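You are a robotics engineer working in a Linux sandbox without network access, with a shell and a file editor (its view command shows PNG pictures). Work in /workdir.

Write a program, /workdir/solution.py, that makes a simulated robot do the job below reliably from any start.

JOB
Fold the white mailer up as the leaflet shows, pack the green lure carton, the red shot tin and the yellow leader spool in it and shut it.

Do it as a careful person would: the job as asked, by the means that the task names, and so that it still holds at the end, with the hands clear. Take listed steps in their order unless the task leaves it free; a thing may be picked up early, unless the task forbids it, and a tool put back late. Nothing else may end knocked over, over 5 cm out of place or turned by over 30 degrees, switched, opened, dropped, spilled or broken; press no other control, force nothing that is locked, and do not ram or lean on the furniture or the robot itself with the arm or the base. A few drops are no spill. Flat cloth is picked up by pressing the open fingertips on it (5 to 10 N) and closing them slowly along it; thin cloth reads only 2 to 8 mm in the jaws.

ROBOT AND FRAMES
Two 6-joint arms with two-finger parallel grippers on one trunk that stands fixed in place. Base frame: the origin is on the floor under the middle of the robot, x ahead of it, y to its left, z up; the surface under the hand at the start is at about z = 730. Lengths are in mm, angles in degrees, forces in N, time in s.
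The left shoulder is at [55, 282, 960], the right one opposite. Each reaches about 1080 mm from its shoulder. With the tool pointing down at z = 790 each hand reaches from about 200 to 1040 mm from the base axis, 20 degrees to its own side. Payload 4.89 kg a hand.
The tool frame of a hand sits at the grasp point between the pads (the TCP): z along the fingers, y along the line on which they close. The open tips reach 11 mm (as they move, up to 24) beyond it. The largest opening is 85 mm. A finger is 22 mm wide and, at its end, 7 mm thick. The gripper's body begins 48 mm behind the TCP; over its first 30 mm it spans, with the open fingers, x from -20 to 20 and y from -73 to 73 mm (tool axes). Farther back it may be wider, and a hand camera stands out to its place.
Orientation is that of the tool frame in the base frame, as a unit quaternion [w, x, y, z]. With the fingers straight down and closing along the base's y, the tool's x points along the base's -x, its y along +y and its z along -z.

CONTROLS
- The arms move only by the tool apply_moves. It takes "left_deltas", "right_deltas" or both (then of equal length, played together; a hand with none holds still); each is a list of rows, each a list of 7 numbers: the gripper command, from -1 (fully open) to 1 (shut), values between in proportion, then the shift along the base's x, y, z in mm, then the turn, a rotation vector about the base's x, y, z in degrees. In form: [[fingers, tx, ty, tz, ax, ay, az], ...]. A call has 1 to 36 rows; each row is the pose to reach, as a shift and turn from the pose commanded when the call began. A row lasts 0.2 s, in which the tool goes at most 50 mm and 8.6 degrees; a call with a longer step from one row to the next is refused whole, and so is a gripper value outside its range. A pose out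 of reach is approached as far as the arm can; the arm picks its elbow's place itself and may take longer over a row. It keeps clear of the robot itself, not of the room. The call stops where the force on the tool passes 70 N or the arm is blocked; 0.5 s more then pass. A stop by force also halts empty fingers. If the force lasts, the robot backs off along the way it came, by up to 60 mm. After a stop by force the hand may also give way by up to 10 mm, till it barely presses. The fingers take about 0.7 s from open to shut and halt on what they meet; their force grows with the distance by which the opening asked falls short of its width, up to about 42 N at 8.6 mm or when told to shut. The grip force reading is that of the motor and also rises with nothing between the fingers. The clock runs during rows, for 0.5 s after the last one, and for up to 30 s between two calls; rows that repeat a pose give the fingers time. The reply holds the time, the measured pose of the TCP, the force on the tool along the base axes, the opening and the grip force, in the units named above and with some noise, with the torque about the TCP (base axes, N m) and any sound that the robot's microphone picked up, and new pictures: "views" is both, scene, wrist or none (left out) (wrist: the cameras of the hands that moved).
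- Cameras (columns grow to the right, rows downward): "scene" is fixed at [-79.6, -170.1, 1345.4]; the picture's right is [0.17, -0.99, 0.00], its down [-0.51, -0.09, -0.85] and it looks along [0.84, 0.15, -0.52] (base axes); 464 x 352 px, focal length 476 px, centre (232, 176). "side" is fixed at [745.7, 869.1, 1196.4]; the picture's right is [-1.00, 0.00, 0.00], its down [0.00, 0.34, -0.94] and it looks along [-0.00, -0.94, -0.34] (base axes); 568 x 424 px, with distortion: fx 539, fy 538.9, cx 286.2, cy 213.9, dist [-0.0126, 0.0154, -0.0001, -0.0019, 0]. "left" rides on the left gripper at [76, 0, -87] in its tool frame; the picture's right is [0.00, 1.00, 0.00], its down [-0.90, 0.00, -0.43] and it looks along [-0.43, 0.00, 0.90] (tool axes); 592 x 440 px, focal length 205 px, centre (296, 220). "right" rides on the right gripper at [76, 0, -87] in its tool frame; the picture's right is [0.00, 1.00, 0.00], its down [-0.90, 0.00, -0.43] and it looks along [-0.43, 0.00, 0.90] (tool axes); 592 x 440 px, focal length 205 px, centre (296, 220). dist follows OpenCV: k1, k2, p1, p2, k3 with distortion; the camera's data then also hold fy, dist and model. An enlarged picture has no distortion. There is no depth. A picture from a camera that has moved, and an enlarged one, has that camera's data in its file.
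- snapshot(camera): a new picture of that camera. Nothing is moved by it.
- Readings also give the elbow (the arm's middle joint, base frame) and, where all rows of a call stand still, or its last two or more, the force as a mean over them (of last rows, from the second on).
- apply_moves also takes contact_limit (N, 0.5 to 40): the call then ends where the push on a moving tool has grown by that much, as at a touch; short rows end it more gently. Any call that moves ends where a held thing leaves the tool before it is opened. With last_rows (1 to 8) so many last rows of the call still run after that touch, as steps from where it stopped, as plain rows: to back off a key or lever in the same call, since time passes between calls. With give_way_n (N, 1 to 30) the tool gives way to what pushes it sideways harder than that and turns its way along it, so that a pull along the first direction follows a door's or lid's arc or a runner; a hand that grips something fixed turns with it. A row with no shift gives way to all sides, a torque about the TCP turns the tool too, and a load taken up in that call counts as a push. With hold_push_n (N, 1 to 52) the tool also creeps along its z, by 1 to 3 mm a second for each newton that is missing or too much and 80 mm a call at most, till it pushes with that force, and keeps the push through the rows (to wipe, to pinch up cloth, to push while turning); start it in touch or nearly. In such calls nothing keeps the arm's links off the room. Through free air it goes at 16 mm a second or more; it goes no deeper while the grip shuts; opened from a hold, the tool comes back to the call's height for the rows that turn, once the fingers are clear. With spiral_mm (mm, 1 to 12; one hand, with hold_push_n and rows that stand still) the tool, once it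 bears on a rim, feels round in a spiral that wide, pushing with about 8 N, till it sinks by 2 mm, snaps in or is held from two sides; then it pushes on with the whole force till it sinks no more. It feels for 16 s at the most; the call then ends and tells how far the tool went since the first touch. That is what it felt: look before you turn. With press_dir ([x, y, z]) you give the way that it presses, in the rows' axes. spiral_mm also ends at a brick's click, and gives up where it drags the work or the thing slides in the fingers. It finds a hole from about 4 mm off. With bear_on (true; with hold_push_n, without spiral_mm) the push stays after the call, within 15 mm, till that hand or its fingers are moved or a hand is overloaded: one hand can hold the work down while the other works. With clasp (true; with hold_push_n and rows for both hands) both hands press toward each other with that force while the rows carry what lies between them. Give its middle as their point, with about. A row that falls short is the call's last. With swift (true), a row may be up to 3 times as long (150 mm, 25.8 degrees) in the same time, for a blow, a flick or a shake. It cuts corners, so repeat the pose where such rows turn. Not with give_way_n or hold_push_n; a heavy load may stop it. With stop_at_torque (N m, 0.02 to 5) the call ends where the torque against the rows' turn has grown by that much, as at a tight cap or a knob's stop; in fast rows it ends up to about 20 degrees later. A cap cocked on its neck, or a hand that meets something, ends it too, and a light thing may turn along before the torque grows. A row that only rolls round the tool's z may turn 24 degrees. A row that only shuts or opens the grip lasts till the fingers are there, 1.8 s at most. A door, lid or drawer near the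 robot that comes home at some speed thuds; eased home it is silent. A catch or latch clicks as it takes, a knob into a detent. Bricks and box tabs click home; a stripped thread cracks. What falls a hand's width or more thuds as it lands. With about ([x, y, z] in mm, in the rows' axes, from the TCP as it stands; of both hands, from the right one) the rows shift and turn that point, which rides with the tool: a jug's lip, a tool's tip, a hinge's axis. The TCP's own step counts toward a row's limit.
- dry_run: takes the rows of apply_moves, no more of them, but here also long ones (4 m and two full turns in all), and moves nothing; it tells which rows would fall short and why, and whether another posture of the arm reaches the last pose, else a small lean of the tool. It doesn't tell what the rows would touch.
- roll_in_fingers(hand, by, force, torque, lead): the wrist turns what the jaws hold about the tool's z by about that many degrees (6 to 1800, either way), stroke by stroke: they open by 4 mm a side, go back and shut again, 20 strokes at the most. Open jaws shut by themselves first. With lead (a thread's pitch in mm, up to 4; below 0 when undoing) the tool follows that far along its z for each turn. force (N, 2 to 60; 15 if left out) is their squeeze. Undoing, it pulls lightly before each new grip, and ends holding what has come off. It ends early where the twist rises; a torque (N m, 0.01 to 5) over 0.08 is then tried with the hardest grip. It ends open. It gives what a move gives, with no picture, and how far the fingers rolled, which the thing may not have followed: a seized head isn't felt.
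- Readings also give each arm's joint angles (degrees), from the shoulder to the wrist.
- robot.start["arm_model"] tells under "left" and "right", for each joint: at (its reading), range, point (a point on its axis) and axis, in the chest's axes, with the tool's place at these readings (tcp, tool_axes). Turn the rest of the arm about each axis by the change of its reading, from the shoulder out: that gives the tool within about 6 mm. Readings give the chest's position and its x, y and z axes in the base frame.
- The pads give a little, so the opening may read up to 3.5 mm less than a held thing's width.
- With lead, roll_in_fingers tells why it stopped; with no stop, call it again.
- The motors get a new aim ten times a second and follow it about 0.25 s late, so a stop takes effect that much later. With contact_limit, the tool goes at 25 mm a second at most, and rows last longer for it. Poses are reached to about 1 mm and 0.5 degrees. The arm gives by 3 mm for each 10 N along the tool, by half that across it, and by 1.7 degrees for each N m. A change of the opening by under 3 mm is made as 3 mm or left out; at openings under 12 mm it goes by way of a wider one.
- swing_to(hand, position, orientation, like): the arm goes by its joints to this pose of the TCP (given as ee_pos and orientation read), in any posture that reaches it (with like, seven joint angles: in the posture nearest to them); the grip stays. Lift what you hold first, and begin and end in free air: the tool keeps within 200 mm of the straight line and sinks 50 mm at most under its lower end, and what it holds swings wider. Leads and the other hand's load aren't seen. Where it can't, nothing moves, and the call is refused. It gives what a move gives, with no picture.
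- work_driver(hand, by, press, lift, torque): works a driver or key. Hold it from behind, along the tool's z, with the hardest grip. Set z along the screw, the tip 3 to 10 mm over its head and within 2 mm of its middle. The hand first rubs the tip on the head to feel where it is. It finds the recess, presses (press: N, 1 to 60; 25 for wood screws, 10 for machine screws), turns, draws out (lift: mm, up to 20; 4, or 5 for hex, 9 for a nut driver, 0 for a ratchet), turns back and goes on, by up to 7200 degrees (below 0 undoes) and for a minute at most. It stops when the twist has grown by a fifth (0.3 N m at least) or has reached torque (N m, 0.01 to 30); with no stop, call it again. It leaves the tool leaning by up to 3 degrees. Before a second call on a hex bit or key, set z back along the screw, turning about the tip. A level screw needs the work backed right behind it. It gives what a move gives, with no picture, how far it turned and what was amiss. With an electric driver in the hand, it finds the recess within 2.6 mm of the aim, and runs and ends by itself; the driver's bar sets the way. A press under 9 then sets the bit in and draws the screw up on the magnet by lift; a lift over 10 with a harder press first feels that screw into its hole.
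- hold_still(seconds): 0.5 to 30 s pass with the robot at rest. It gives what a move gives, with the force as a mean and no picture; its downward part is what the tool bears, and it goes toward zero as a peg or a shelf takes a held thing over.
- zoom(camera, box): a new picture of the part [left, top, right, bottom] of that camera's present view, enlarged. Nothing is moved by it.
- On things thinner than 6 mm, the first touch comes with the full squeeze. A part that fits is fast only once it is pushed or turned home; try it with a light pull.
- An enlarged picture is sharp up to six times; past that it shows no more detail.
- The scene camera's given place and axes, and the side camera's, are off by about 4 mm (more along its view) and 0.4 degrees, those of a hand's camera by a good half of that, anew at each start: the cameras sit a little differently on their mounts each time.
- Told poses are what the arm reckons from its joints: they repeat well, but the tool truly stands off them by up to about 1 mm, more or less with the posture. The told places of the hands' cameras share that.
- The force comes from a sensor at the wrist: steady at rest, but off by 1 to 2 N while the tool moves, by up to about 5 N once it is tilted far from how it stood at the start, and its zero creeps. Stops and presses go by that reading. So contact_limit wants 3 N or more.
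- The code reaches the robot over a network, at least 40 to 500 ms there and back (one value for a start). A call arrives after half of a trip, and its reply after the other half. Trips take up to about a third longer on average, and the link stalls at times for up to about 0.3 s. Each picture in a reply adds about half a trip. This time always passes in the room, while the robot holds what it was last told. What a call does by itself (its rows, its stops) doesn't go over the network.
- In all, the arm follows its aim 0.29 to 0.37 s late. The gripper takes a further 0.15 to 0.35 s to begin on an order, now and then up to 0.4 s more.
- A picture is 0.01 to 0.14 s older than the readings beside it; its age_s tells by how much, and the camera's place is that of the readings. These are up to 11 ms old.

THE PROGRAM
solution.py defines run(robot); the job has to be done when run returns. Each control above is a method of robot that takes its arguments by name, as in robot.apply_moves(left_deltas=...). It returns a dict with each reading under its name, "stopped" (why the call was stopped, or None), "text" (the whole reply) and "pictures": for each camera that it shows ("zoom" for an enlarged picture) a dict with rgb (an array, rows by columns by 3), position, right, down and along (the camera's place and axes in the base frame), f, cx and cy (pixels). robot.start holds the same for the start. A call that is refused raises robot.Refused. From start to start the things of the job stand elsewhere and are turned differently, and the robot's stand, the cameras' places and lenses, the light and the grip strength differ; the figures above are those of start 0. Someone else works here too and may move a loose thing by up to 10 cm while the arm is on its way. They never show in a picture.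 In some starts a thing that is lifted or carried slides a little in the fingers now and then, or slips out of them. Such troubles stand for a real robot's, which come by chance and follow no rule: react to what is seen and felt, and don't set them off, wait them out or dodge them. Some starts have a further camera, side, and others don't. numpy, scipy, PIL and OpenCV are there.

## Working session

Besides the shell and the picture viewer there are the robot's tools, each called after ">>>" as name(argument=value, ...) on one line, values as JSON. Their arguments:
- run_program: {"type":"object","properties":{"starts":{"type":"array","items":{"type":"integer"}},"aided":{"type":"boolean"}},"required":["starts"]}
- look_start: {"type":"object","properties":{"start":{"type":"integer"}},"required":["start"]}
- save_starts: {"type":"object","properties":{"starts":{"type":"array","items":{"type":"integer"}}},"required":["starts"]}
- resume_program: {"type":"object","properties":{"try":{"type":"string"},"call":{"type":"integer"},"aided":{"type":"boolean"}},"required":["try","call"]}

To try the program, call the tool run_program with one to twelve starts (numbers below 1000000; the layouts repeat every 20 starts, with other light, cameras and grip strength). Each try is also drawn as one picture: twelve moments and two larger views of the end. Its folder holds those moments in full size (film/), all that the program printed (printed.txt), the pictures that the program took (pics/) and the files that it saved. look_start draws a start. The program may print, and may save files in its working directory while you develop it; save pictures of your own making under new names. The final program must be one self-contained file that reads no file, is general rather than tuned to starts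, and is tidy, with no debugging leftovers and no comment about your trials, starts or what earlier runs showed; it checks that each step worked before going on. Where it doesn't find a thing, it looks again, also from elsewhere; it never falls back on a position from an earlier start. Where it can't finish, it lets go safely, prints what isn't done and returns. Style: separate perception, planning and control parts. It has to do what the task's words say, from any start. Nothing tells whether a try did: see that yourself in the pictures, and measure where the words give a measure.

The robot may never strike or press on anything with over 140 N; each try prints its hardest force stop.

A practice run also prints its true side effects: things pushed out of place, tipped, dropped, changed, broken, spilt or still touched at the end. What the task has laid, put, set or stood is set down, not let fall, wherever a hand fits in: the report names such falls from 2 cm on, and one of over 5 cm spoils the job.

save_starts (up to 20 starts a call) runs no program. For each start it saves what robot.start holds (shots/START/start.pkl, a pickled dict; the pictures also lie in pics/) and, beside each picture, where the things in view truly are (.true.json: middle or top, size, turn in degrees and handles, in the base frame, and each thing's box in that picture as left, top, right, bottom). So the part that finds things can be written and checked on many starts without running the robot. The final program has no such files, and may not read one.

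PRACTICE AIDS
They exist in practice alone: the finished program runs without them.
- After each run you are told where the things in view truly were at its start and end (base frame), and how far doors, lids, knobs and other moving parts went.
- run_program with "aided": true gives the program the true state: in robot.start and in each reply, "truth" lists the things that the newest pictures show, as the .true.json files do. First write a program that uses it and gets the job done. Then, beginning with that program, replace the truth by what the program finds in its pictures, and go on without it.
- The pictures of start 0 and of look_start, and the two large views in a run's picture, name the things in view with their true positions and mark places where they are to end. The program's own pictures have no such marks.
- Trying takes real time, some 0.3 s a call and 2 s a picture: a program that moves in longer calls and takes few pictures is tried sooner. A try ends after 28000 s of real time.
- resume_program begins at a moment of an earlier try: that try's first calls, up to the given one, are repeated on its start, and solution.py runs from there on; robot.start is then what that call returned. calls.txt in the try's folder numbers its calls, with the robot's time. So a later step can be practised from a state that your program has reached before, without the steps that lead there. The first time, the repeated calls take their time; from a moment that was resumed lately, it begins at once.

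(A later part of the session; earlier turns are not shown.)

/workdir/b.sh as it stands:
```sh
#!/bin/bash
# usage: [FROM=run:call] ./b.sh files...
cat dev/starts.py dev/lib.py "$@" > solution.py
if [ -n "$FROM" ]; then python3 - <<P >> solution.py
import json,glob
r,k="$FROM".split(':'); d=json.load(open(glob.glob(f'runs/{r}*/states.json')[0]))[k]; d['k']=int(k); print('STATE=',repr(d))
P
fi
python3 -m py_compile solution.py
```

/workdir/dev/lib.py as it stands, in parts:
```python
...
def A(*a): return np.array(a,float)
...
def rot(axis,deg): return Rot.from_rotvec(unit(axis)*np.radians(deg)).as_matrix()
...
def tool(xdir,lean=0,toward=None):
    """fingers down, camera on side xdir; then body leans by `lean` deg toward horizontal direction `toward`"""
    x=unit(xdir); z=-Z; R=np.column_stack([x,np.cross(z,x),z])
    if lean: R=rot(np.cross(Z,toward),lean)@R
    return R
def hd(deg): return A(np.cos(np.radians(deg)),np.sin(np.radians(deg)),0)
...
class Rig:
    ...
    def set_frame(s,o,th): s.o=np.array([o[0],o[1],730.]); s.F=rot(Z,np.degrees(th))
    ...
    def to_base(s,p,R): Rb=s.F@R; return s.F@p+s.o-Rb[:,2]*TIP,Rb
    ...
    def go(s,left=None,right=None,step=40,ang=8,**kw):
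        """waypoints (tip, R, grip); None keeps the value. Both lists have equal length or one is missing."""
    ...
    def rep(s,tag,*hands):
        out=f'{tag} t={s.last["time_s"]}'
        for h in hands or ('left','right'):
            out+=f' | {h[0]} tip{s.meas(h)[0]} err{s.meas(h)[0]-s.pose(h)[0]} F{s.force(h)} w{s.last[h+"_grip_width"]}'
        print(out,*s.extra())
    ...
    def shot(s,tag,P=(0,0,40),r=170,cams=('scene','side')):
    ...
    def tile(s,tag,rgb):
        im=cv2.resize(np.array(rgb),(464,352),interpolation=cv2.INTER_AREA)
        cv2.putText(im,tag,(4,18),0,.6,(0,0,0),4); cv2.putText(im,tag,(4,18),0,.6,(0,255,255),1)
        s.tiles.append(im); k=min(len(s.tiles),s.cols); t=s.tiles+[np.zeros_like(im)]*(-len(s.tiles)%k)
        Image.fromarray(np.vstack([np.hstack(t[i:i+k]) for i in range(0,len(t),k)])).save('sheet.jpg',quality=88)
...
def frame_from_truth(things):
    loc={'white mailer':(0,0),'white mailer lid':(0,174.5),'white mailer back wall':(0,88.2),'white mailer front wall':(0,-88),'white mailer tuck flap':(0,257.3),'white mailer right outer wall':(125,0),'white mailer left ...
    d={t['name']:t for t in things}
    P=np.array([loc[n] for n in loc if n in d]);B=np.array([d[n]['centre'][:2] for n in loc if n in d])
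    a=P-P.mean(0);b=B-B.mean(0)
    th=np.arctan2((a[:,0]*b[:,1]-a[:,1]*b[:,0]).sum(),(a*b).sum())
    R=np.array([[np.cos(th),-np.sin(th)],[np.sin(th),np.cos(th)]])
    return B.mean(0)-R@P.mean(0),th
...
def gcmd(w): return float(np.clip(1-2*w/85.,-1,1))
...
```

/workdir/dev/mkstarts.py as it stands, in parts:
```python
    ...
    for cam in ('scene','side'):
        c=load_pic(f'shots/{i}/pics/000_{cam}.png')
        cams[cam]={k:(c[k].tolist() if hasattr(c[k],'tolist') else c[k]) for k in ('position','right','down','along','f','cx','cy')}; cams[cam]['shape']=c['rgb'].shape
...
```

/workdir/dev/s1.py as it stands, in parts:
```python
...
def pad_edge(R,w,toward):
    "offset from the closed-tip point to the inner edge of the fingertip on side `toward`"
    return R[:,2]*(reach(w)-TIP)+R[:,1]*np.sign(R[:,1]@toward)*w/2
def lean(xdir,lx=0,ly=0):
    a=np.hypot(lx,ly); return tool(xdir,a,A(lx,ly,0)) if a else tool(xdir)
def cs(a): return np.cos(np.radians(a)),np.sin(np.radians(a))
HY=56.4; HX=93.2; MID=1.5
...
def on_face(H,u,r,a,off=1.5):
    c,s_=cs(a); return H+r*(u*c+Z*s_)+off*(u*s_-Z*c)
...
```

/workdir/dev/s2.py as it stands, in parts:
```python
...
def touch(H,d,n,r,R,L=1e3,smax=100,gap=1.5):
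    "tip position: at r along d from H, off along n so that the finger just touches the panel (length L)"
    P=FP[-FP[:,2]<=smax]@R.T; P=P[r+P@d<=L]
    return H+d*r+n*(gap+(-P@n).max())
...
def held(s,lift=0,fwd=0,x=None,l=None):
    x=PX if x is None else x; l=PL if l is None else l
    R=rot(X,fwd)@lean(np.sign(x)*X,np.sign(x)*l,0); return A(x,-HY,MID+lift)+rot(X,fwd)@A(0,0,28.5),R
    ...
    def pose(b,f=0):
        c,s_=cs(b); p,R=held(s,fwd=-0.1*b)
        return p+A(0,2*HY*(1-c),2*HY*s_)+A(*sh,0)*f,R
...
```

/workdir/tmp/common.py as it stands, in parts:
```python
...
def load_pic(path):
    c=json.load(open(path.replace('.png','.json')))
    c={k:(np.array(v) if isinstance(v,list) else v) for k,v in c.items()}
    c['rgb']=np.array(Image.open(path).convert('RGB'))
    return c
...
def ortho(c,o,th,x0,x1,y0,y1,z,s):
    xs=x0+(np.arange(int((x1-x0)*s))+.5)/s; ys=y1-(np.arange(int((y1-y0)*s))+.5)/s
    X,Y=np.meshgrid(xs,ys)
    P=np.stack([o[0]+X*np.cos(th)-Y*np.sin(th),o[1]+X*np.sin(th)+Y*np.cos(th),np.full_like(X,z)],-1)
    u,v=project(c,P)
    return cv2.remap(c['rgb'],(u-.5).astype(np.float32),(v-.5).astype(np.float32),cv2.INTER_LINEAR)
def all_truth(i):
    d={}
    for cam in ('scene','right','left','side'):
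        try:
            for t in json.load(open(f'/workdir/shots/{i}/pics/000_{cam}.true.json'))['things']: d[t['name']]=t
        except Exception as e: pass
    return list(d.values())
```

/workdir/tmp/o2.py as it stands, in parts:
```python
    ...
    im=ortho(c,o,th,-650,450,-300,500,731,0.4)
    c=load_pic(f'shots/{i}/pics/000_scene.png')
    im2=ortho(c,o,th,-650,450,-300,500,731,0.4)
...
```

>>> resume_program(try="021_start6", call=14, aided=true)

```text
start 6: the program ran to its end; ended at 77 s after 20 calls; force stops 0; side effects: order box front is still touched; picture: runs/022_start6/film.png
truly, at the start (base frame, mm): white mailer middle [536.0, -49.0, 731.0], turned -147.0 degrees; green lure carton middle [803.0, 215.0, 738.0], turned -46.0 degrees; white mailer inside top [538.0, -52.0, 733.0], turned -147.0 degrees; red shot tin middle [685.0, 237.0, 738.0], turned -153.0 degrees; yellow leader spool middle [613.0, 178.0, 738.0], turned 153.0 degrees; white mailer lid middle [631.0, -195.0, 731.0], turned to -0.0 degrees (shut 90.0, open 0.0); white mailer right lid wing middle [543.0, -253.0, 731.0], turned to 0.0 degrees (shut 90.0, open 0.0); white mailer back wall middle [584.0, -123.0, 731.0], turned to -0.0 degrees (shut 90.0, open 0.0); white mailer right back ear middle [487.0, -184.0, 731.0], turned to 0.0 degrees (shut 90.0, open 0.0); white mailer tuck flap middle [677.0, -265.0, 731.0], turned to -0.0 degrees (shut 90.0, open 0.0); white mailer left lid wing middle [720.0, -138.0, 731.0], turned to 0.0 degrees (shut 90.0, open 0.0); white mailer right outer wall middle [431.0, -117.0, 731.0], turned to -0.0 degrees (shut 90.0, open 0.0); white mailer left back ear middle [680.0, -59.0, 731.0], turned to 0.0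 degrees (shut 90.0, open 0.0); white mailer right wall top middle [402.0, -136.0, 731.0], turned to 0.0 degrees (shut 90.0, open 0.0); white mailer right inner wall middle [374.0, -155.0, 731.0], turned to 0.0 degrees (shut 90.0, open 0.0); white mailer left outer wall middle [641.0, 19.0, 731.0], turned to -0.0 degrees (shut 90.0, open 0.0)
truly, at the end (base frame, mm): white mailer middle [518.0, -19.0, 732.0], turned -147.0 degrees; green lure carton middle [803.0, 215.0, 738.0], turned -46.0 degrees; white mailer inside top [520.0, -22.0, 733.0], turned -147.0 degrees; red shot tin middle [685.0, 237.0, 738.0], turned -153.0 degrees; yellow leader spool middle [613.0, 178.0, 738.0], turned 153.0 degrees; white mailer front wall middle [487.0, 29.0, 763.0], turned to 89.7 degrees (shut 90.0, open 0.0); white mailer left front ear middle [584.0, 91.0, 762.0], turned to -0.0 degrees (shut 90.0, open 0.0); white mailer right front ear middle [420.0, -44.0, 762.0], turned to 76.9 degrees (shut 90.0, open 0.0); white mailer left outer wall middle [623.0, 49.0, 732.0], turned to 0.1 degrees (shut 90.0, open 0.0); white mailer right back ear middle [461.0, -107.0, 768.0], turned to 76.8 degrees (shut 90.0, open 0.0); white mailer right wall top middle [384.0, -105.0, 732.0], turned to 0.0 degrees (shut 90.0, open 0.0); white mailer right outer wall middle [413.0, -87.0, 732.0], turned to 0.0 degrees (shut 90.0, open 0.0); white mailer back wall middle [554.0, -75.0, 761.0], turned to 71.0 degrees (shut 90.0, open 0.0); white mailer right inner wall middle [355.0, -124.0, 732.0], turned to -0.0 degrees (shut 90.0, open 0.0); white mailer left wall top middle [653.0, 68.0, 732.0], turned to 0.0 degrees (shut 90.0, open 0.0); white mailer left back ear middle [651.0, -14.0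, 760.0], turned to -3.2 degrees (shut 90.0, open 0.0)
truly, parts that move: white mailer lid turns from 90 (shut) to 0 (open) degrees: -0 at the start, -58.7 to 25.9 on the way, -26.7 at the end; white mailer right lid wing turns from 90 (shut) to 0 (open) degrees: 0 at the start, 0 to 0.9 on the way, 0.9 at the end; white mailer back wall turns from 90 (shut) to 0 (open) degrees: -0 at the start, -0.1 to 143.9 on the way, 71 at the end; white mailer right back ear turns from 90 (shut) to 0 (open) degrees: 0 at the start, -16.6 to 144.4 on the way, 76.8 at the end; white mailer tuck flap turns from 90 (shut) to 0 (open) degrees: -0 at the start, -0 to 1 on the way, 1 at the end; white mailer left lid wing turns from 90 (shut) to 0 (open) degrees: 0 at the start, 0 to 0.1 on the way, 0.1 at the end; white mailer right outer wall turns from 90 (shut) to 0 (open) degrees: -0 at the start, -0 to 0.6 on the way, 0 at the end; white mailer left back ear turns from 90 (shut) to 0 (open) degrees: 0 at the start, -16.6 to 0.1 on the way, -3.2 at the end
94 t=46.1 | l tip[-30.4 -68.8  28.6] err[-0.4 -0.4  1.3] F[ 0.2 -3.7  6.4] w3.2 | r tip[35.2 58.8 53.8] err[0.2 0.  0. ] F[-0.   2.7  2. ] w0.0
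    94 M[-1.1 -0.   2. ] yaw-0 tilt0 BW=92 FW=65 Lid=26 RBE=1 RLW=1 ROW=1 TF=1
150 t=49.1 | l tip[-30.2 -69.2  28.8] err[-0.2 -0.8  1.5] F[-1.  -3.6  3.9] w3.2 | r tip[34.7 18.  35.5] err[-0.3  3.8  5. ] F[ 3.1  8.  14.8] w0.0
    150 M[-1.1 -0.   1. ] yaw-1 tilt0 BW=140 FW=65 Lid=-18 RBE=-6 RLW=1 TF=1
156 t=52.2 | l tip[-30.3 -55.9  31.4] err[-0.3 -1.   1.5] F[-0.7 -6.1  3.1] w3.2 | r tip[34.4 15.  32. ] err[-0.6  3.5  6.1] F[ 2.2  7.2 16.8] w0.0
    156 M[-1.6 -0.8  1. ] yaw-1 tilt0 BW=144 FW=92 LBE=-17 Lid=-59 RBE=-17 RLW=1
    rel M[-1.1 -0.   2. ] yaw-0 tilt0 BW=74 FW=90 LBE=-3 RBE=-3 RLW=1
ear t=64.6 | r tip[66.2 30.2 16.9] err[ 0.3  0.2 -0.1] F[ 0.  -0.1  0.1] w0.0
    be M[-1.9  0.5  2. ] yaw-0 tilt0 BW=75 FW=90 Lid=-27 RBE=144 RLW=1
ear t=72.8 | r tip[ 66.9 -26.2  27.7] err[ 0.2 -0.2 -0.3] F[0.8 1.4 0.1] w0.0
    ears M[-1.1 -0.   2. ] yaw-0 tilt0 BW=71 FW=90 LBE=-3 RBE=77 RFE=77
```

View /workdir/runs/022_start6/sheet.jpg

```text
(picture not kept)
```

```bash
cd /workdir
cat > dev/s3.py <<'E'
def rolled(pose,sg,rho,x0=HX):
    H=A(-sg*x0,0,MID); Rr=rot(Y,-sg*rho); return H+Rr@(pose[0]-H),Rr@pose[1]
def side(s,h,sg,hold,shots=True):
    "hold(fwd) -> pose of the other hand"
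    o='left' if h=='right' else 'right'; u=sg*X
    def hinge(rho): return rolled((A(sg*HX,0,MID),np.eye(3)),sg,rho)[0]
    def edge(rho,a,l,out=0):
        R=lean(-Y,sg*l,0); return on_face(hinge(rho),u,127+out,a,0)+R[:,2]*22+R[:,1]*np.sign(R[:,1]@u)*10,R,1
    def face(a,l,r=108):
        R=lean(-Y,sg*l,0); c,s_=cs(a); return touch(hinge(0),u*c+Z*s_,u*s_-Z*c,r,R,L=130),R,1
    def bend(b,l,r=42):
        R=lean(-Y,sg*l,0); c,s_=cs(b); c2,s2=cs(b/2)
        return touch(A(sg*(HX-6.7*s2),0,64.6+6.7*c2),-u*s_+Z*c,u*c+Z*s_,r,R,L=61),R,1
    p,R,_=edge(18,17,25,14)
    s.go(**{h:[(A(sg*200,0,130),R,1),(p+u*15+Z*40,),(p,)],o:[hold(22),hold(22),rolled(hold(22),sg,18)]},step=40)
    if shots: s.shot('roll',(sg*120,0,60),170,('scene',))
    K=((18,19,25),(14,30,25),(8,42,25),(2,54,25),(0,66,25))
    s.go(**{h:[edge(*k) for k in K]+[face(80,22),face(92,20),bend(25,16)],o:[rolled(hold(22),sg,k[0]) for k in K]+[hold(22)]*3},step=18)
    s.rep('up'); 
    if shots: s.shot('up',(sg*80,0,60),150,('scene',))
    s.go(**{h:[bend(45,12),bend(62,6),bend(78,0,40)],o:[hold(8),hold(0),hold(0)]},step=15)
    s.rep('over')
    if shots: s.shot('over',(sg*80,0,60),150,('scene',))
    R=lean(-Y,0,0); z0=s.pose(h)[0][2]
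    def jaw(xi,z,w): return A(sg*xi,0,z)-pad_edge(R,w,-u),R,gcmd(w)
    s.go(**{h:[jaw(49,z0,w) for w in (8,16,24,32,40,48,56,62,66,66)]+[jaw(50,56,66)]},step=12)
    s.rep('open')
    if shots: s.shot('open',(sg*80,0,60),150,('scene',))
    s.go(**{h:[jaw(*k) for k in ((50,55,60),(50,54,53),(50,52,46),(51,45,45),(52,38,43.5),(56,32,39.5),(60,27,35.5),(66,24,29.5),(72,22,23.5),(72,22,23.5))]},step=12)
    s.rep('down')
    if shots: s.shot('down',(sg*80,0,60),150,('scene',))
    s.go(**{h:[jaw(78,21,17.5),jaw(84,21,11.5)]+[(A(sg*90,0,21),R,1)]*3})
    s.rep('shut')
E
cat > dev/e1.py <<'E'
def main(s):
    side(s,'right',1,lambda f:held(s,fwd=f)); s.shot('shut',(60,0,50),150)
    p=s.pose('right')[0]; s.go(right=[(p,None,gcmd(40))]*3+[(p+Z*90,),(p+Z*90+X*80,)]); s.rep('free'); s.shot('free',(40,0,50),150)
E
tail -3 runs/022_start6/calls.txt; python3 -c "
import json;print(list(json.load(open('runs/022_start6/states.json')))[-3:])"
FROM=022:33 ./b.sh dev/s1.py dev/s2.py dev/s3.py dev/e1.py
```

```text
32 75.1 s apply_moves
33 75.6 s zoom
34 76.3 s zoom
['31', '32', '33']
```

>>> resume_program(try="022_start6", call=33, aided=true)

```text
start 6: the program ran to its end; ended at 106 s after 16 calls; force stops 0; side effects: order box front is still touched; picture: runs/023_start6/film.png
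truly, at the start (base frame, mm): white mailer middle [536.0, -49.0, 731.0], turned -147.0 degrees; green lure carton middle [803.0, 215.0, 738.0], turned -46.0 degrees; white mailer inside top [538.0, -52.0, 733.0], turned -147.0 degrees; red shot tin middle [685.0, 237.0, 738.0], turned -153.0 degrees; yellow leader spool middle [613.0, 178.0, 738.0], turned 153.0 degrees; white mailer lid middle [631.0, -195.0, 731.0], turned to -0.0 degrees (shut 90.0, open 0.0); white mailer right lid wing middle [543.0, -253.0, 731.0], turned to 0.0 degrees (shut 90.0, open 0.0); white mailer back wall middle [584.0, -123.0, 731.0], turned to -0.0 degrees (shut 90.0, open 0.0); white mailer right back ear middle [487.0, -184.0, 731.0], turned to 0.0 degrees (shut 90.0, open 0.0); white mailer tuck flap middle [677.0, -265.0, 731.0], turned to -0.0 degrees (shut 90.0, open 0.0); white mailer left lid wing middle [720.0, -138.0, 731.0], turned to 0.0 degrees (shut 90.0, open 0.0); white mailer right outer wall middle [431.0, -117.0, 731.0], turned to -0.0 degrees (shut 90.0, open 0.0); white mailer left back ear middle [680.0, -59.0, 731.0], turned to 0.0 degrees (shut 90.0, open 0.0); white mailer right wall top middle [402.0, -136.0, 731.0], turned to 0.0 degrees (shut 90.0, open 0.0); white mailer right inner wall middle [374.0, -155.0, 731.0], turned to 0.0 degrees (shut 90.0, open 0.0); white mailer left outer wall middle [641.0, 19.0, 731.0], turned to -0.0 degrees (shut 90.0, open 0.0)
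truly, at the end (base frame, mm): white mailer middle [520.0, -20.0, 732.0], turned -147.0 degrees; green lure carton middle [803.0, 215.0, 738.0], turned -46.0 degrees; white mailer inside top [522.0, -23.0, 733.0], turned -147.0 degrees; red shot tin middle [685.0, 237.0, 738.0], turned -153.0 degrees; yellow leader spool middle [613.0, 178.0, 738.0], turned 153.0 degrees; white mailer front wall middle [488.0, 27.0, 763.0], turned to 89.4 degrees (shut 90.0, open 0.0); white mailer left front ear middle [584.0, 91.0, 762.0], turned to 0.2 degrees (shut 90.0, open 0.0); white mailer left outer wall middle [624.0, 49.0, 732.0], turned to 0.4 degrees (shut 90.0, open 0.0); white mailer back wall middle [556.0, -76.0, 762.0], turned to 70.8 degrees (shut 90.0, open 0.0); white mailer right front ear middle [422.0, -46.0, 762.0], turned to 76.9 degrees (shut 90.0, open 0.0); white mailer right back ear middle [464.0, -109.0, 768.0], turned to 76.7 degrees (shut 90.0, open 0.0); white mailer right wall top middle [386.0, -108.0, 732.0], turned to 0.0 degrees (shut 90.0, open 0.0); white mailer right inner wall middle [358.0, -127.0, 733.0], turned to -0.0 degrees (shut 90.0, open 0.0); white mailer right outer wall middle [415.0, -89.0, 732.0], turned to 0.8 degrees (shut 90.0, open 0.0); white mailer right lid wing middle [496.0, -176.0, 830.0], turned to 0.9 degrees (shut 90.0, open 0.0); white mailer left wall top middle [653.0, 68.0, 733.0], turned to 1.1 degrees (shut 90.0, open 0.0)
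truly, parts that move: white mailer lid turns from 90 (shut) to 0 (open) degrees: -0 at the start, -58.7 to 25.9 on the way, -26.8 at the end; white mailer right lid wing turns from 90 (shut) to 0 (open) degrees: 0 at the start, 0 to 0.9 on the way, 0.9 at the end; white mailer back wall turns from 90 (shut) to 0 (open) degrees: -0 at the start, -0 to 143.9 on the way, 70.8 at the end; white mailer right back ear turns from 90 (shut) to 0 (open) degrees: 0 at the start, -16.6 to 144.4 on the way, 76.7 at the end; white mailer tuck flap turns from 90 (shut) to 0 (open) degrees: -0 at the start, -0 to 1 on the way, 1 at the end; white mailer left lid wing turns from 90 (shut) to 0 (open) degrees: 0 at the start, 0 to 0.1 on the way, 0.1 at the end; white mailer right outer wall turns from 90 (shut) to 0 (open) degrees: -0 at the start, -0 to 1.7 on the way, 0.8 at the end; white mailer left back ear turns from 90 (shut) to 0 (open) degrees: 0 at the start, -16.6 to 0.1 on the way, -3.2 at the end
    roll M[-12.5   2.6  26. ] yaw2 tilt10 BW=71 FW=67 LBE=-3 LOW=2 LWT=7 RBE=77 RFE=77
up t=84.5 | l tip[-30.3 -66.2  31.7] err[-0.3  0.9  3.7] F[-1.3 -0.6  8.1] w3.2 | r tip[ 80.7  -0.2 112.4] err[ 0.6 -0.2  0.3] F[-0.  -0.2  0.2] w0.0
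    up M[-6.1  3.3  4. ] yaw2 tilt1 BW=71 FW=67 LBE=-3 LOW=1 LWT=1 Lid=-27 RBE=77 RFE=77 RLW=1 ROW=2
over t=87.4 | l tip[-29.9 -55.2  32.1] err[0.1 1.2 2.1] F[0.1 0.2 5.3] w3.2 | r tip[50.4  0.1 81. ] err[-0.1  0.1  0.1] F[0.2 0.2 0.3] w0.0
    over M[-2.2  1.9  2. ] yaw1 tilt0 BW=71 FW=89 LWT=1 Lid=-27 RBE=77 RFE=77 RLW=1 ROW=1
open t=91.9 | l tip[-30.  -55.3  32. ] err[0.  1.1 2. ] F[-0.1 -0.1  4.9] w3.2 | r tip[83.1  0.2 49.6] err[0.1 0.2 0.2] F[-0.3  0.2  0.6] w66.0
    open M[-2.2  1.9  2. ] yaw1 tilt0 BW=71 FW=89 LWT=1 Lid=-27 RBE=77 RFE=77 RLW=1 ROW=1
down t=95.8 | l tip[-29.9 -55.3  31.8] err[0.1 1.1 1.8] F[-0.3  0.1  3.9] w3.2 | r tip[83.6  0.1 21.9] err[-0.2  0.1 -0.2] F[ 0.1  0.3 -0.1] w23.5
    down M[-2.2  1.9  2. ] yaw1 tilt0 BW=71 FW=89 LWT=1 RBE=77 RFE=84 RLW=1 ROW=1
shut t=99.5 | l tip[-30.  -55.3  31.8] err[0.  1.1 1.8] F[-0.2  0.2  4. ] w3.2 | r tip[89.4 -0.5 21.3] err[-0.6 -0.5  0.3] F[-0.3  0.8 -0.1] w3.2
    shut M[-2.2  1.9  2. ] yaw-0 tilt0 BW=71 FW=89 LWT=1 RBE=77 RFE=89 RLW=1 ROW=1
free t=104.4 | l tip[-29.8 -55.4  31.7] err[0.2 1.  1.7] F[-1.2  0.2  3.6] w3.2 | r tip[170.2  -0.6 111.3] err[ 0.2 -0.6  0.3] F[ 0.   0.2 -0.1] w40.0
    free M[-2.2  1.9  2. ] yaw-0 tilt0 BW=71 FW=89 LWT=1 RBE=77 RFE=77 RLW=1 ROW=1
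```

View /workdir/runs/023_start6/sheet.jpg

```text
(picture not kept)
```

```bash
cd /workdir
cat > tmp/o4.py <<'E'
import sys; sys.path.insert(0,'tmp'); from common import *
tiles=[]
for i in range(20):
    T=all_truth(i); o,th=frame_from_truth(T); R=np.array([[np.cos(th),-np.sin(th)],[np.sin(th),np.cos(th)]])
    c=load_pic(f'shots/{i}/pics/000_scene.png'); s=.42; x0,x1,y0,y1=-560,480,-330,420
    im=ortho(c,o,th,x0,x1,y0,y1,730,s)
    for cam in ('left','right'):
        c2=load_pic(f'shots/{i}/pics/000_{cam}.png'); im2=ortho(c2,o,th,x0,x1,y0,y1,730,s); m=im.sum(2)==0; im[m]=im2[m]
    px=lambda p:(int((p[0]-x0)*s),int((y1-p[1])*s))
    for g in range(-500,500,100):
        for h in range(-300,500,100): cv2.circle(im,px((g,h)),1,(0,255,255),-1)
    cv2.circle(im,px((0,0)),3,(255,0,0),-1)
    cv2.putText(im,f'{i} {np.degrees(th):.0f}',(4,18),0,.6,(255,255,0),2); tiles.append(im)
Image.fromarray(np.vstack([np.hstack(tiles[i:i+4]) for i in range(0,20,4)])).save('tmp/o.jpg',quality=85)
E
python3 tmp/o4.py
```

```text
(no output)
```

View /workdir/tmp/o.jpg

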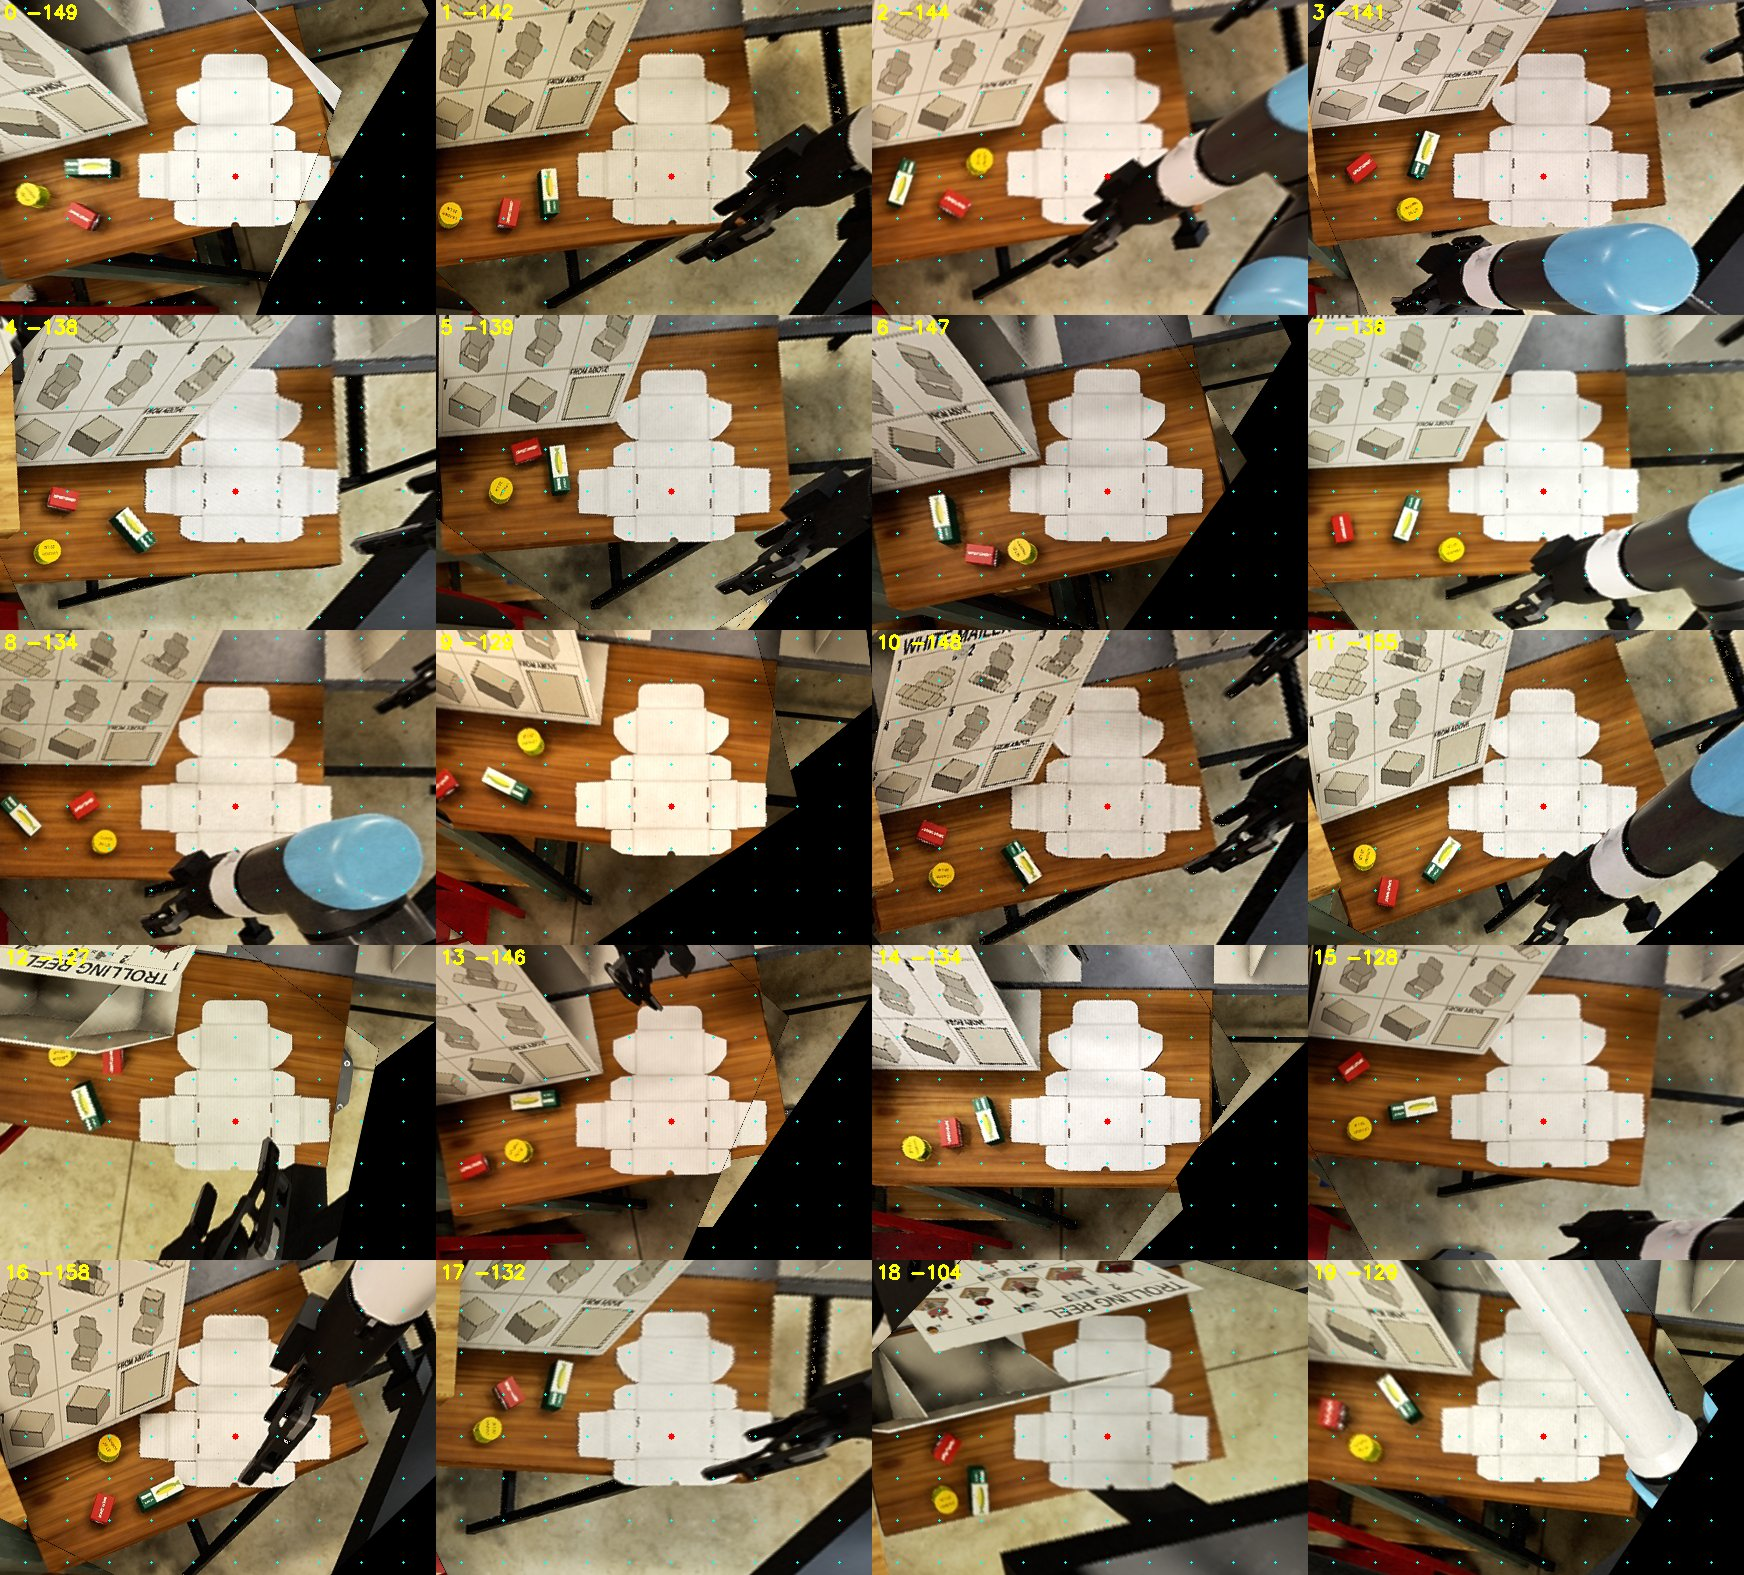

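```bash
cd /workdir; python3 - <<'P'
s=open('dev/s3.py').read()
a=s.index("    def hinge(rho)"); b=s.index("    s.rep('up');")
s=s[:a]+'''    H=A(sg*HX,0,MID); B=A(0,HY,MID)
    def pitched(P,f): return B+rot(X,-f)@(P-B)
    def holder(f,fwd):
        p,R=hold(fwd); F=A(0,-HY,MID); return p+pitched(F,f)-F,R
    def edge(f,a,r,l):
        R=lean(-Y,sg*l,0); return pitched(on_face(H-Y*29,u,r,a,0),f)+R[:,2]*22+R[:,1]*np.sign(R[:,1]@u)*11,R,1
    def face(a,l,r=108,y=0):
        R=lean(-Y,sg*l,0); c,s_=cs(a); return touch(H+Y*y,u*c+Z*s_,u*s_-Z*c,r,R,L=130),R,1
    def bend(b,l,r=42):
        R=lean(-Y,sg*l,0); c,s_=cs(b); c2,s2=cs(b/2)
        return touch(A(sg*(HX-6.7*s2),0,64.6+6.7*c2),-u*s_+Z*c,u*c+Z*s_,r,R,L=61),R,1
    p,R,_=edge(25,0,146,30)
    s.go(**{h:[(A(sg*200,-25,130),R,1),(p+u*25+Z*45,),(p,)],o:[hold(0),holder(25,0),holder(25,0)]},step=40)
    if shots: s.shot('lift',(sg*150,0,40),150,('scene',))
    K=((25,0,135,30),(23,3,131,30),(19,9,130,30),(12,20,129,30),(5,32,128,30),(0,45,127,30))
    s.go(**{h:[edge(*k) for k in K],o:[holder(k[0],22-.88*k[0]) for k in K]},step=14)
    s.rep('45')
    if shots: s.shot('45',(sg*120,0,50),150,('scene',))
    s.go(**{h:[edge(0,60,127,28),face(76,24,y=-20),face(92,20,y=-8),bend(25,16)]},step=18)
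'''+s[b:]
open('dev/s3.py','w').write(s)
P
FROM=022:33 ./b.sh dev/s1.py dev/s2.py dev/s3.py dev/e1.py
```

```text
(no output)
```

>>> resume_program(try="022_start6", call=33, aided=true)

```text
start 6: the program ran to its end; ended at 81 s after 3 calls; force stops 0; side effects: order box front is still touched; picture: runs/024_start6/film.png
truly, at the start (base frame, mm): white mailer middle [536.0, -49.0, 731.0], turned -147.0 degrees; green lure carton middle [803.0, 215.0, 738.0], turned -46.0 degrees; white mailer inside top [538.0, -52.0, 733.0], turned -147.0 degrees; red shot tin middle [685.0, 237.0, 738.0], turned -153.0 degrees; yellow leader spool middle [613.0, 178.0, 738.0], turned 153.0 degrees; white mailer lid middle [631.0, -195.0, 731.0], turned to -0.0 degrees (shut 90.0, open 0.0); white mailer right lid wing middle [543.0, -253.0, 731.0], turned to 0.0 degrees (shut 90.0, open 0.0); white mailer back wall middle [584.0, -123.0, 731.0], turned to -0.0 degrees (shut 90.0, open 0.0); white mailer right back ear middle [487.0, -184.0, 731.0], turned to 0.0 degrees (shut 90.0, open 0.0); white mailer tuck flap middle [677.0, -265.0, 731.0], turned to -0.0 degrees (shut 90.0, open 0.0); white mailer left lid wing middle [720.0, -138.0, 731.0], turned to 0.0 degrees (shut 90.0, open 0.0); white mailer right outer wall middle [431.0, -117.0, 731.0], turned to -0.0 degrees (shut 90.0, open 0.0); white mailer left back ear middle [680.0, -59.0, 731.0], turned to 0.0 degrees (shut 90.0, open 0.0); white mailer right wall top middle [402.0, -136.0, 731.0], turned to 0.0 degrees (shut 90.0, open 0.0); white mailer right inner wall middle [374.0, -155.0, 731.0], turned to 0.0 degrees (shut 90.0, open 0.0); white mailer left outer wall middle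 [641.0, 19.0, 731.0], turned to -0.0 degrees (shut 90.0, open 0.0)
truly, at the end (base frame, mm): white mailer middle [521.0, -23.0, 747.0], turned -147.0 degrees; green lure carton middle [803.0, 215.0, 738.0], turned -46.0 degrees; white mailer inside top [523.0, -27.0, 748.0], turned -147.0 degrees; red shot tin middle [685.0, 237.0, 738.0], turned -153.0 degrees; yellow leader spool middle [613.0, 178.0, 738.0], turned 153.0 degrees; white mailer front wall middle [491.0, 23.0, 794.0], turned to 74.0 degrees (shut 90.0, open 0.0); white mailer left front ear middle [588.0, 85.0, 793.0], turned to -0.0 degrees (shut 90.0, open 0.0); white mailer right inner wall middle [358.0, -128.0, 747.0], turned to -0.0 degrees (shut 90.0, open 0.0); white mailer left outer wall middle [626.0, 44.0, 747.0], turned to 0.1 degrees (shut 90.0, open 0.0); white mailer right wall top middle [387.0, -110.0, 747.0], turned to 0.0 degrees (shut 90.0, open 0.0); white mailer right front ear middle [424.0, -50.0, 793.0], turned to 76.9 degrees (shut 90.0, open 0.0); white mailer back wall middle [560.0, -84.0, 758.0], turned to 71.0 degrees (shut 90.0, open 0.0); white mailer left wall top middle [655.0, 63.0, 747.0], turned to 0.0 degrees (shut 90.0, open 0.0); white mailer right outer wall middle [416.0, -91.0, 747.0], turned to 0.0 degrees (shut 90.0, open 0.0); white mailer left back ear middle [657.0, -22.0, 756.0], turned to -3.2 degrees (shut 90.0, open 0.0); white mailer right back ear middle [468.0, -118.0, 770.0], turned to 76.8 degrees (shut 90.0, open 0.0)
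truly, parts that move: white mailer lid turns from 90 (shut) to 0 (open) degrees: -0 at the start, -0 to -0 on the way, -0 at the end; white mailer right lid wing turns from 90 (shut) to 0 (open) degrees: 0 at the start, 0 to 0 on the way, 0 at the end; white mailer back wall turns from 90 (shut) to 0 (open) degrees: -0 at the start, -0 to 71 on the way, 71 at the end; white mailer right back ear turns from 90 (shut) to 0 (open) degrees: 0 at the start, 0 to 76.8 on the way, 76.8 at the end; white mailer tuck flap turns from 90 (shut) to 0 (open) degrees: -0 at the start, -0 to -0 on the way, -0 at the end; white mailer left lid wing turns from 90 (shut) to 0 (open) degrees: 0 at the start, 0 to 0 on the way, 0 at the end; white mailer right outer wall turns from 90 (shut) to 0 (open) degrees: -0 at the start, -0 to -0 on the way, 0 at the end; white mailer left back ear turns from 90 (shut) to 0 (open) degrees: 0 at the start, -3.2 to 0 on the way, -3.2 at the end
ABORT t=79.7 | l tip[-30.2 -49.1  62.5] err[ -0.2  -3.2 -15.2] F[ 0.2  0.1 -0.4] w2.8 | r tip[225.1 -23.2 101.2] err[-12.6  -2.2  88.2] F[-0.5 -0.5 -0.7] w0.0 right hand out of reach, approached as far as the arm can: row 14 (row 14: the arm would meet the robot's body; short by 25.0 mm and 0.0 degrees)
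    abort M[-1.4  5.  17. ] yaw-0 tilt16 BW=71 FW=74 LBE=-3 RBE=77 RFE=77
```

View /workdir/runs/024_start6/sheet.jpg

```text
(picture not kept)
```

```bash
cd /workdir; cat > dev/e2.py <<'E'
import re
def main(s):
    r=s.robot; s.set_frame((0,0),0)
    first=True
    for h,base,az in (('right',A(60,-420,0),25),('right',A(60,-420,0),50),('left',A(60,420,0),-40),('left',A(60,420,0),-70)):
        u=hd(az); v=np.cross(Z,u)
        for name,l,t in (('up',0,u),('to',15,-u),('to',30,-u),('away',25,u),('ccw',45,v),('cw',45,-v),('ccw',20,v),('cw',20,-v)):
            out=[]
            for z in (20,110):
              for ds in (np.arange(400,180,-10),np.arange(820,1000,10)):
                if ds[0]>500 and (h=='right' or z>50): continue
                if ds[0]<500 and az==-70: continue
                R=tool(-u,l,t); rows=[]; p0,R0=s.cmd[h]
                for d in ds:
                    W=base+u*d; tip=W+R[:,2]*266; tip[2]=z; p,Rb=s.to_base(tip,R)
                    rows.append([1.,*map(float,p-p0),*map(float,np.degrees(Rot.from_matrix(Rb@R0.T).as_rotvec()))])
                try: t_=r.dry_run(**{h+'_deltas':rows})['text']
                except r.Refused as e: t_='refused '+str(e)
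                if first: print(t_[:900]); first=False
                m=re.search(r'rows? (\d+)',t_); w=re.search(r'(body|joint \d|itself|other arm)',t_)
                out.append((z,int(ds[int(m.group(1))-1]) if m else None,w and w.group(1)))
            print(h,az,name,l,*out)
E
./b.sh dev/s1.py dev/e2.py
```

```text
(no output)
```

>>> run_program(starts=[6], aided=true)

```text
start 6: the program ran to its end; ended at 34 s after 64 calls; force stops 0; side effects: none; picture: runs/025_start6/film.png
truly, at the start (base frame, mm): white mailer middle [536.0, -49.0, 731.0], turned -147.0 degrees; green lure carton middle [803.0, 215.0, 738.0], turned -46.0 degrees; white mailer inside top [538.0, -52.0, 733.0], turned -147.0 degrees; red shot tin middle [685.0, 237.0, 738.0], turned -153.0 degrees; yellow leader spool middle [613.0, 178.0, 738.0], turned 153.0 degrees; white mailer lid middle [631.0, -195.0, 731.0], turned to -0.0 degrees (shut 90.0, open 0.0); white mailer right lid wing middle [543.0, -253.0, 731.0], turned to 0.0 degrees (shut 90.0, open 0.0); white mailer back wall middle [584.0, -123.0, 731.0], turned to -0.0 degrees (shut 90.0, open 0.0); white mailer right back ear middle [487.0, -184.0, 731.0], turned to 0.0 degrees (shut 90.0, open 0.0); white mailer tuck flap middle [677.0, -265.0, 731.0], turned to -0.0 degrees (shut 90.0, open 0.0); white mailer left lid wing middle [720.0, -138.0, 731.0], turned to 0.0 degrees (shut 90.0, open 0.0); white mailer right outer wall middle [431.0, -117.0, 731.0], turned to -0.0 degrees (shut 90.0, open 0.0); white mailer left back ear middle [680.0, -59.0, 731.0], turned to 0.0 degrees (shut 90.0, open 0.0); white mailer right wall top middle [402.0, -136.0, 731.0], turned to 0.0 degrees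 (shut 90.0, open 0.0); white mailer right inner wall middle [374.0, -155.0, 731.0], turned to 0.0 degrees (shut 90.0, open 0.0); white mailer left outer wall middle [641.0, 19.0, 731.0], turned to -0.0 degrees (shut 90.0, open 0.0)
truly, at the end (base frame, mm): white mailer middle [536.0, -49.0, 731.0], turned -147.0 degrees; green lure carton middle [803.0, 215.0, 738.0], turned -46.0 degrees; white mailer inside top [538.0, -52.0, 733.0], turned -147.0 degrees; red shot tin middle [685.0, 237.0, 738.0], turned -153.0 degrees; yellow leader spool middle [613.0, 178.0, 738.0], turned 153.0 degrees; white mailer lid middle [631.0, -195.0, 731.0], turned to -0.0 degrees (shut 90.0, open 0.0); white mailer right lid wing middle [543.0, -253.0, 731.0], turned to 0.0 degrees (shut 90.0, open 0.0); white mailer back wall middle [584.0, -123.0, 731.0], turned to -0.0 degrees (shut 90.0, open 0.0); white mailer right back ear middle [487.0, -184.0, 731.0], turned to 0.0 degrees (shut 90.0, open 0.0); white mailer tuck flap middle [677.0, -265.0, 731.0], turned to -0.0 degrees (shut 90.0, open 0.0); white mailer left lid wing middle [720.0, -138.0, 731.0], turned to 0.0 degrees (shut 90.0, open 0.0); white mailer right outer wall middle [431.0, -117.0, 731.0], turned to -0.0 degrees (shut 90.0, open 0.0); white mailer left back ear middle [680.0, -59.0, 731.0], turned to 0.0 degrees (shut 90.0, open 0.0); white mailer right wall top middle [402.0, -136.0, 731.0], turned to 0.0 degrees (shut 90.0, open 0.0); white mailer right inner wall middle [374.0, -155.0, 731.0], turned to 0.0 degrees (shut 90.0, open 0.0); white mailer left outer wall middle [641.0, 19.0, 731.0], turned to -0.0 degrees (shut 90.0, open 0.0)
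truly, parts that move: white mailer lid turns from 90 (shut) to 0 (open) degrees: -0 at the start, -0 to -0 on the way, -0 at the end; white mailer right lid wing turns from 90 (shut) to 0 (open) degrees: 0 at the start, 0 to 0 on the way, 0 at the end; white mailer back wall turns from 90 (shut) to 0 (open) degrees: -0 at the start, -0 to -0 on the way, -0 at the end; white mailer right back ear turns from 90 (shut) to 0 (open) degrees: 0 at the start, 0 to 0 on the way, 0 at the end; white mailer tuck flap turns from 90 (shut) to 0 (open) degrees: -0 at the start, -0 to -0 on the way, -0 at the end; white mailer left lid wing turns from 90 (shut) to 0 (open) degrees: 0 at the start, 0 to 0 on the way, 0 at the end; white mailer right outer wall turns from 90 (shut) to 0 (open) degrees: -0 at the start, -0 to -0 on the way, -0 at the end; white mailer left back ear turns from 90 (shut) to 0 (open) degrees: 0 at the start, 0 to 0 on the way, 0 at the end
right hand would fall short: row 15, 16, 17, 18, 19, 20, 21, 22 (row 15: the arm would meet the robot's body; short by 12.0 mm and 0.0 degrees; another posture of the arm reaches the last pose)
right 25 up 0 (20, 260, 'body') (110, 200, 'body')
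right 25 to 15 (20, 270, 'body') (110, 230, 'body')
right 25 to 30 (20, 260, 'body') (110, 250, 'body')
right 25 away 25 (20, 260, 'body') (110, 230, 'body')
right 25 ccw 45 (20, 270, 'body') (110, 270, 'body')
right 25 cw 45 (20, 270, 'body') (110, 250, 'body')
right 25 ccw 20 (20, 270, 'body') (110, 230, 'body')
right 25 cw 20 (20, 270, 'body') (110, 230, 'body')
right 50 up 0 (20, 260, 'body') (110, 200, 'body')
right 50 to 15 (20, 270, 'body') (110, 230, 'body')
right 50 to 30 (20, 260, 'body') (110, 250, 'body')
right 50 away 25 (20, 330, 'body') (110, 230, 'body')
right 50 ccw 45 (20, 260, 'body') (110, 270, 'body')
right 50 cw 45 (20, 400, 'body') (110, 250, 'body')
right 50 ccw 20 (20, 270, 'body') (110, 230, 'body')
right 50 cw 20 (20, 320, 'body') (110, 230, 'body')
left -40 up 0 (20, 260, 'body') (20, 930, 'joint 3') (110, 200, 'body')
left -40 to 15 (20, 270, 'body') (20, 930, 'joint 3') (110, 230, 'body')
left -40 to 30 (20, 260, 'body') (20, 920, 'joint 3') (110, 250, 'body')
left -40 away 25 (20, 290, 'body') (20, 920, 'joint 3') (110, 230, 'body')
left -40 ccw 45 (20, 320, 'body') (20, 930, 'joint 3') (110, 250, 'body')
left -40 cw 45 (20, 260, 'body') (20, 930, 'joint 3') (110, 270, 'body')
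left -40 ccw 20 (20, 270, 'body') (20, 930, 'joint 3') (110, 230, 'body')
left -40 cw 20 (20, 270, 'body') (20, 930, 'joint 3') (110, 230, 'body')
left -70 up 0 (20, 930, 'joint 3')
left -70 to 15 (20, 930, 'joint 3')
left -70 to 30 (20, 920, 'joint 3')
left -70 away 25 (20, 920, 'joint 3')
left -70 ccw 45 (20, 820, 'body')
left -70 cw 45 (20, 930, 'joint 3')
left -70 ccw 20 (20, 930, 'joint 3')
left -70 cw 20 (20, 930, 'joint 3')
```

```bash
cd /workdir
cat > dev/e2.py <<'E'
import re
def main(s):
    r=s.robot; s.set_frame((0,0),0)
    for h,g in (('right',1),('left',-1)):
        for name,l,t in (('up',0,X),('to',45,-X),('out',40,-g*Y)):
          for z in (20,110):
            out=[]
            for y in (-100,0,100,200):
                ds=np.arange(400,-10,-15); R=tool(-X,l,t); rows=[]; p0,R0=s.cmd[h]
                for d in ds:
                    tip=A(d,g*y,0)+R[:,2]*266; tip[2]=z; p,Rb=s.to_base(tip,R)
                    rows.append([1.,*map(float,p-p0),*map(float,np.degrees(Rot.from_matrix(Rb@R0.T).as_rotvec()))])
                t_=r.dry_run(**{h+'_deltas':rows})['text']
                m=re.search(r'rows? (\d+)',t_); w=re.search(r'\(row \d+: ([^;]*)',t_)
                out.append((y,int(ds[int(m.group(1))-1]) if m else None,w and w.group(1)[-12:]))
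            print(h,name,z,*out)
        if h=='right': break
    s.go(right=[(A(450,-150,350),tool(-X),1),(A(450,-100,350),tool(Z*0+Y,55,X))],left=(A(560,420,350),tool(-X),1),step=45)
    s.tile('body',r.snapshot(camera='right')['pictures']['right']['rgb'])
E
./b.sh dev/s1.py dev/e2.py
```

```text
(no output)
```

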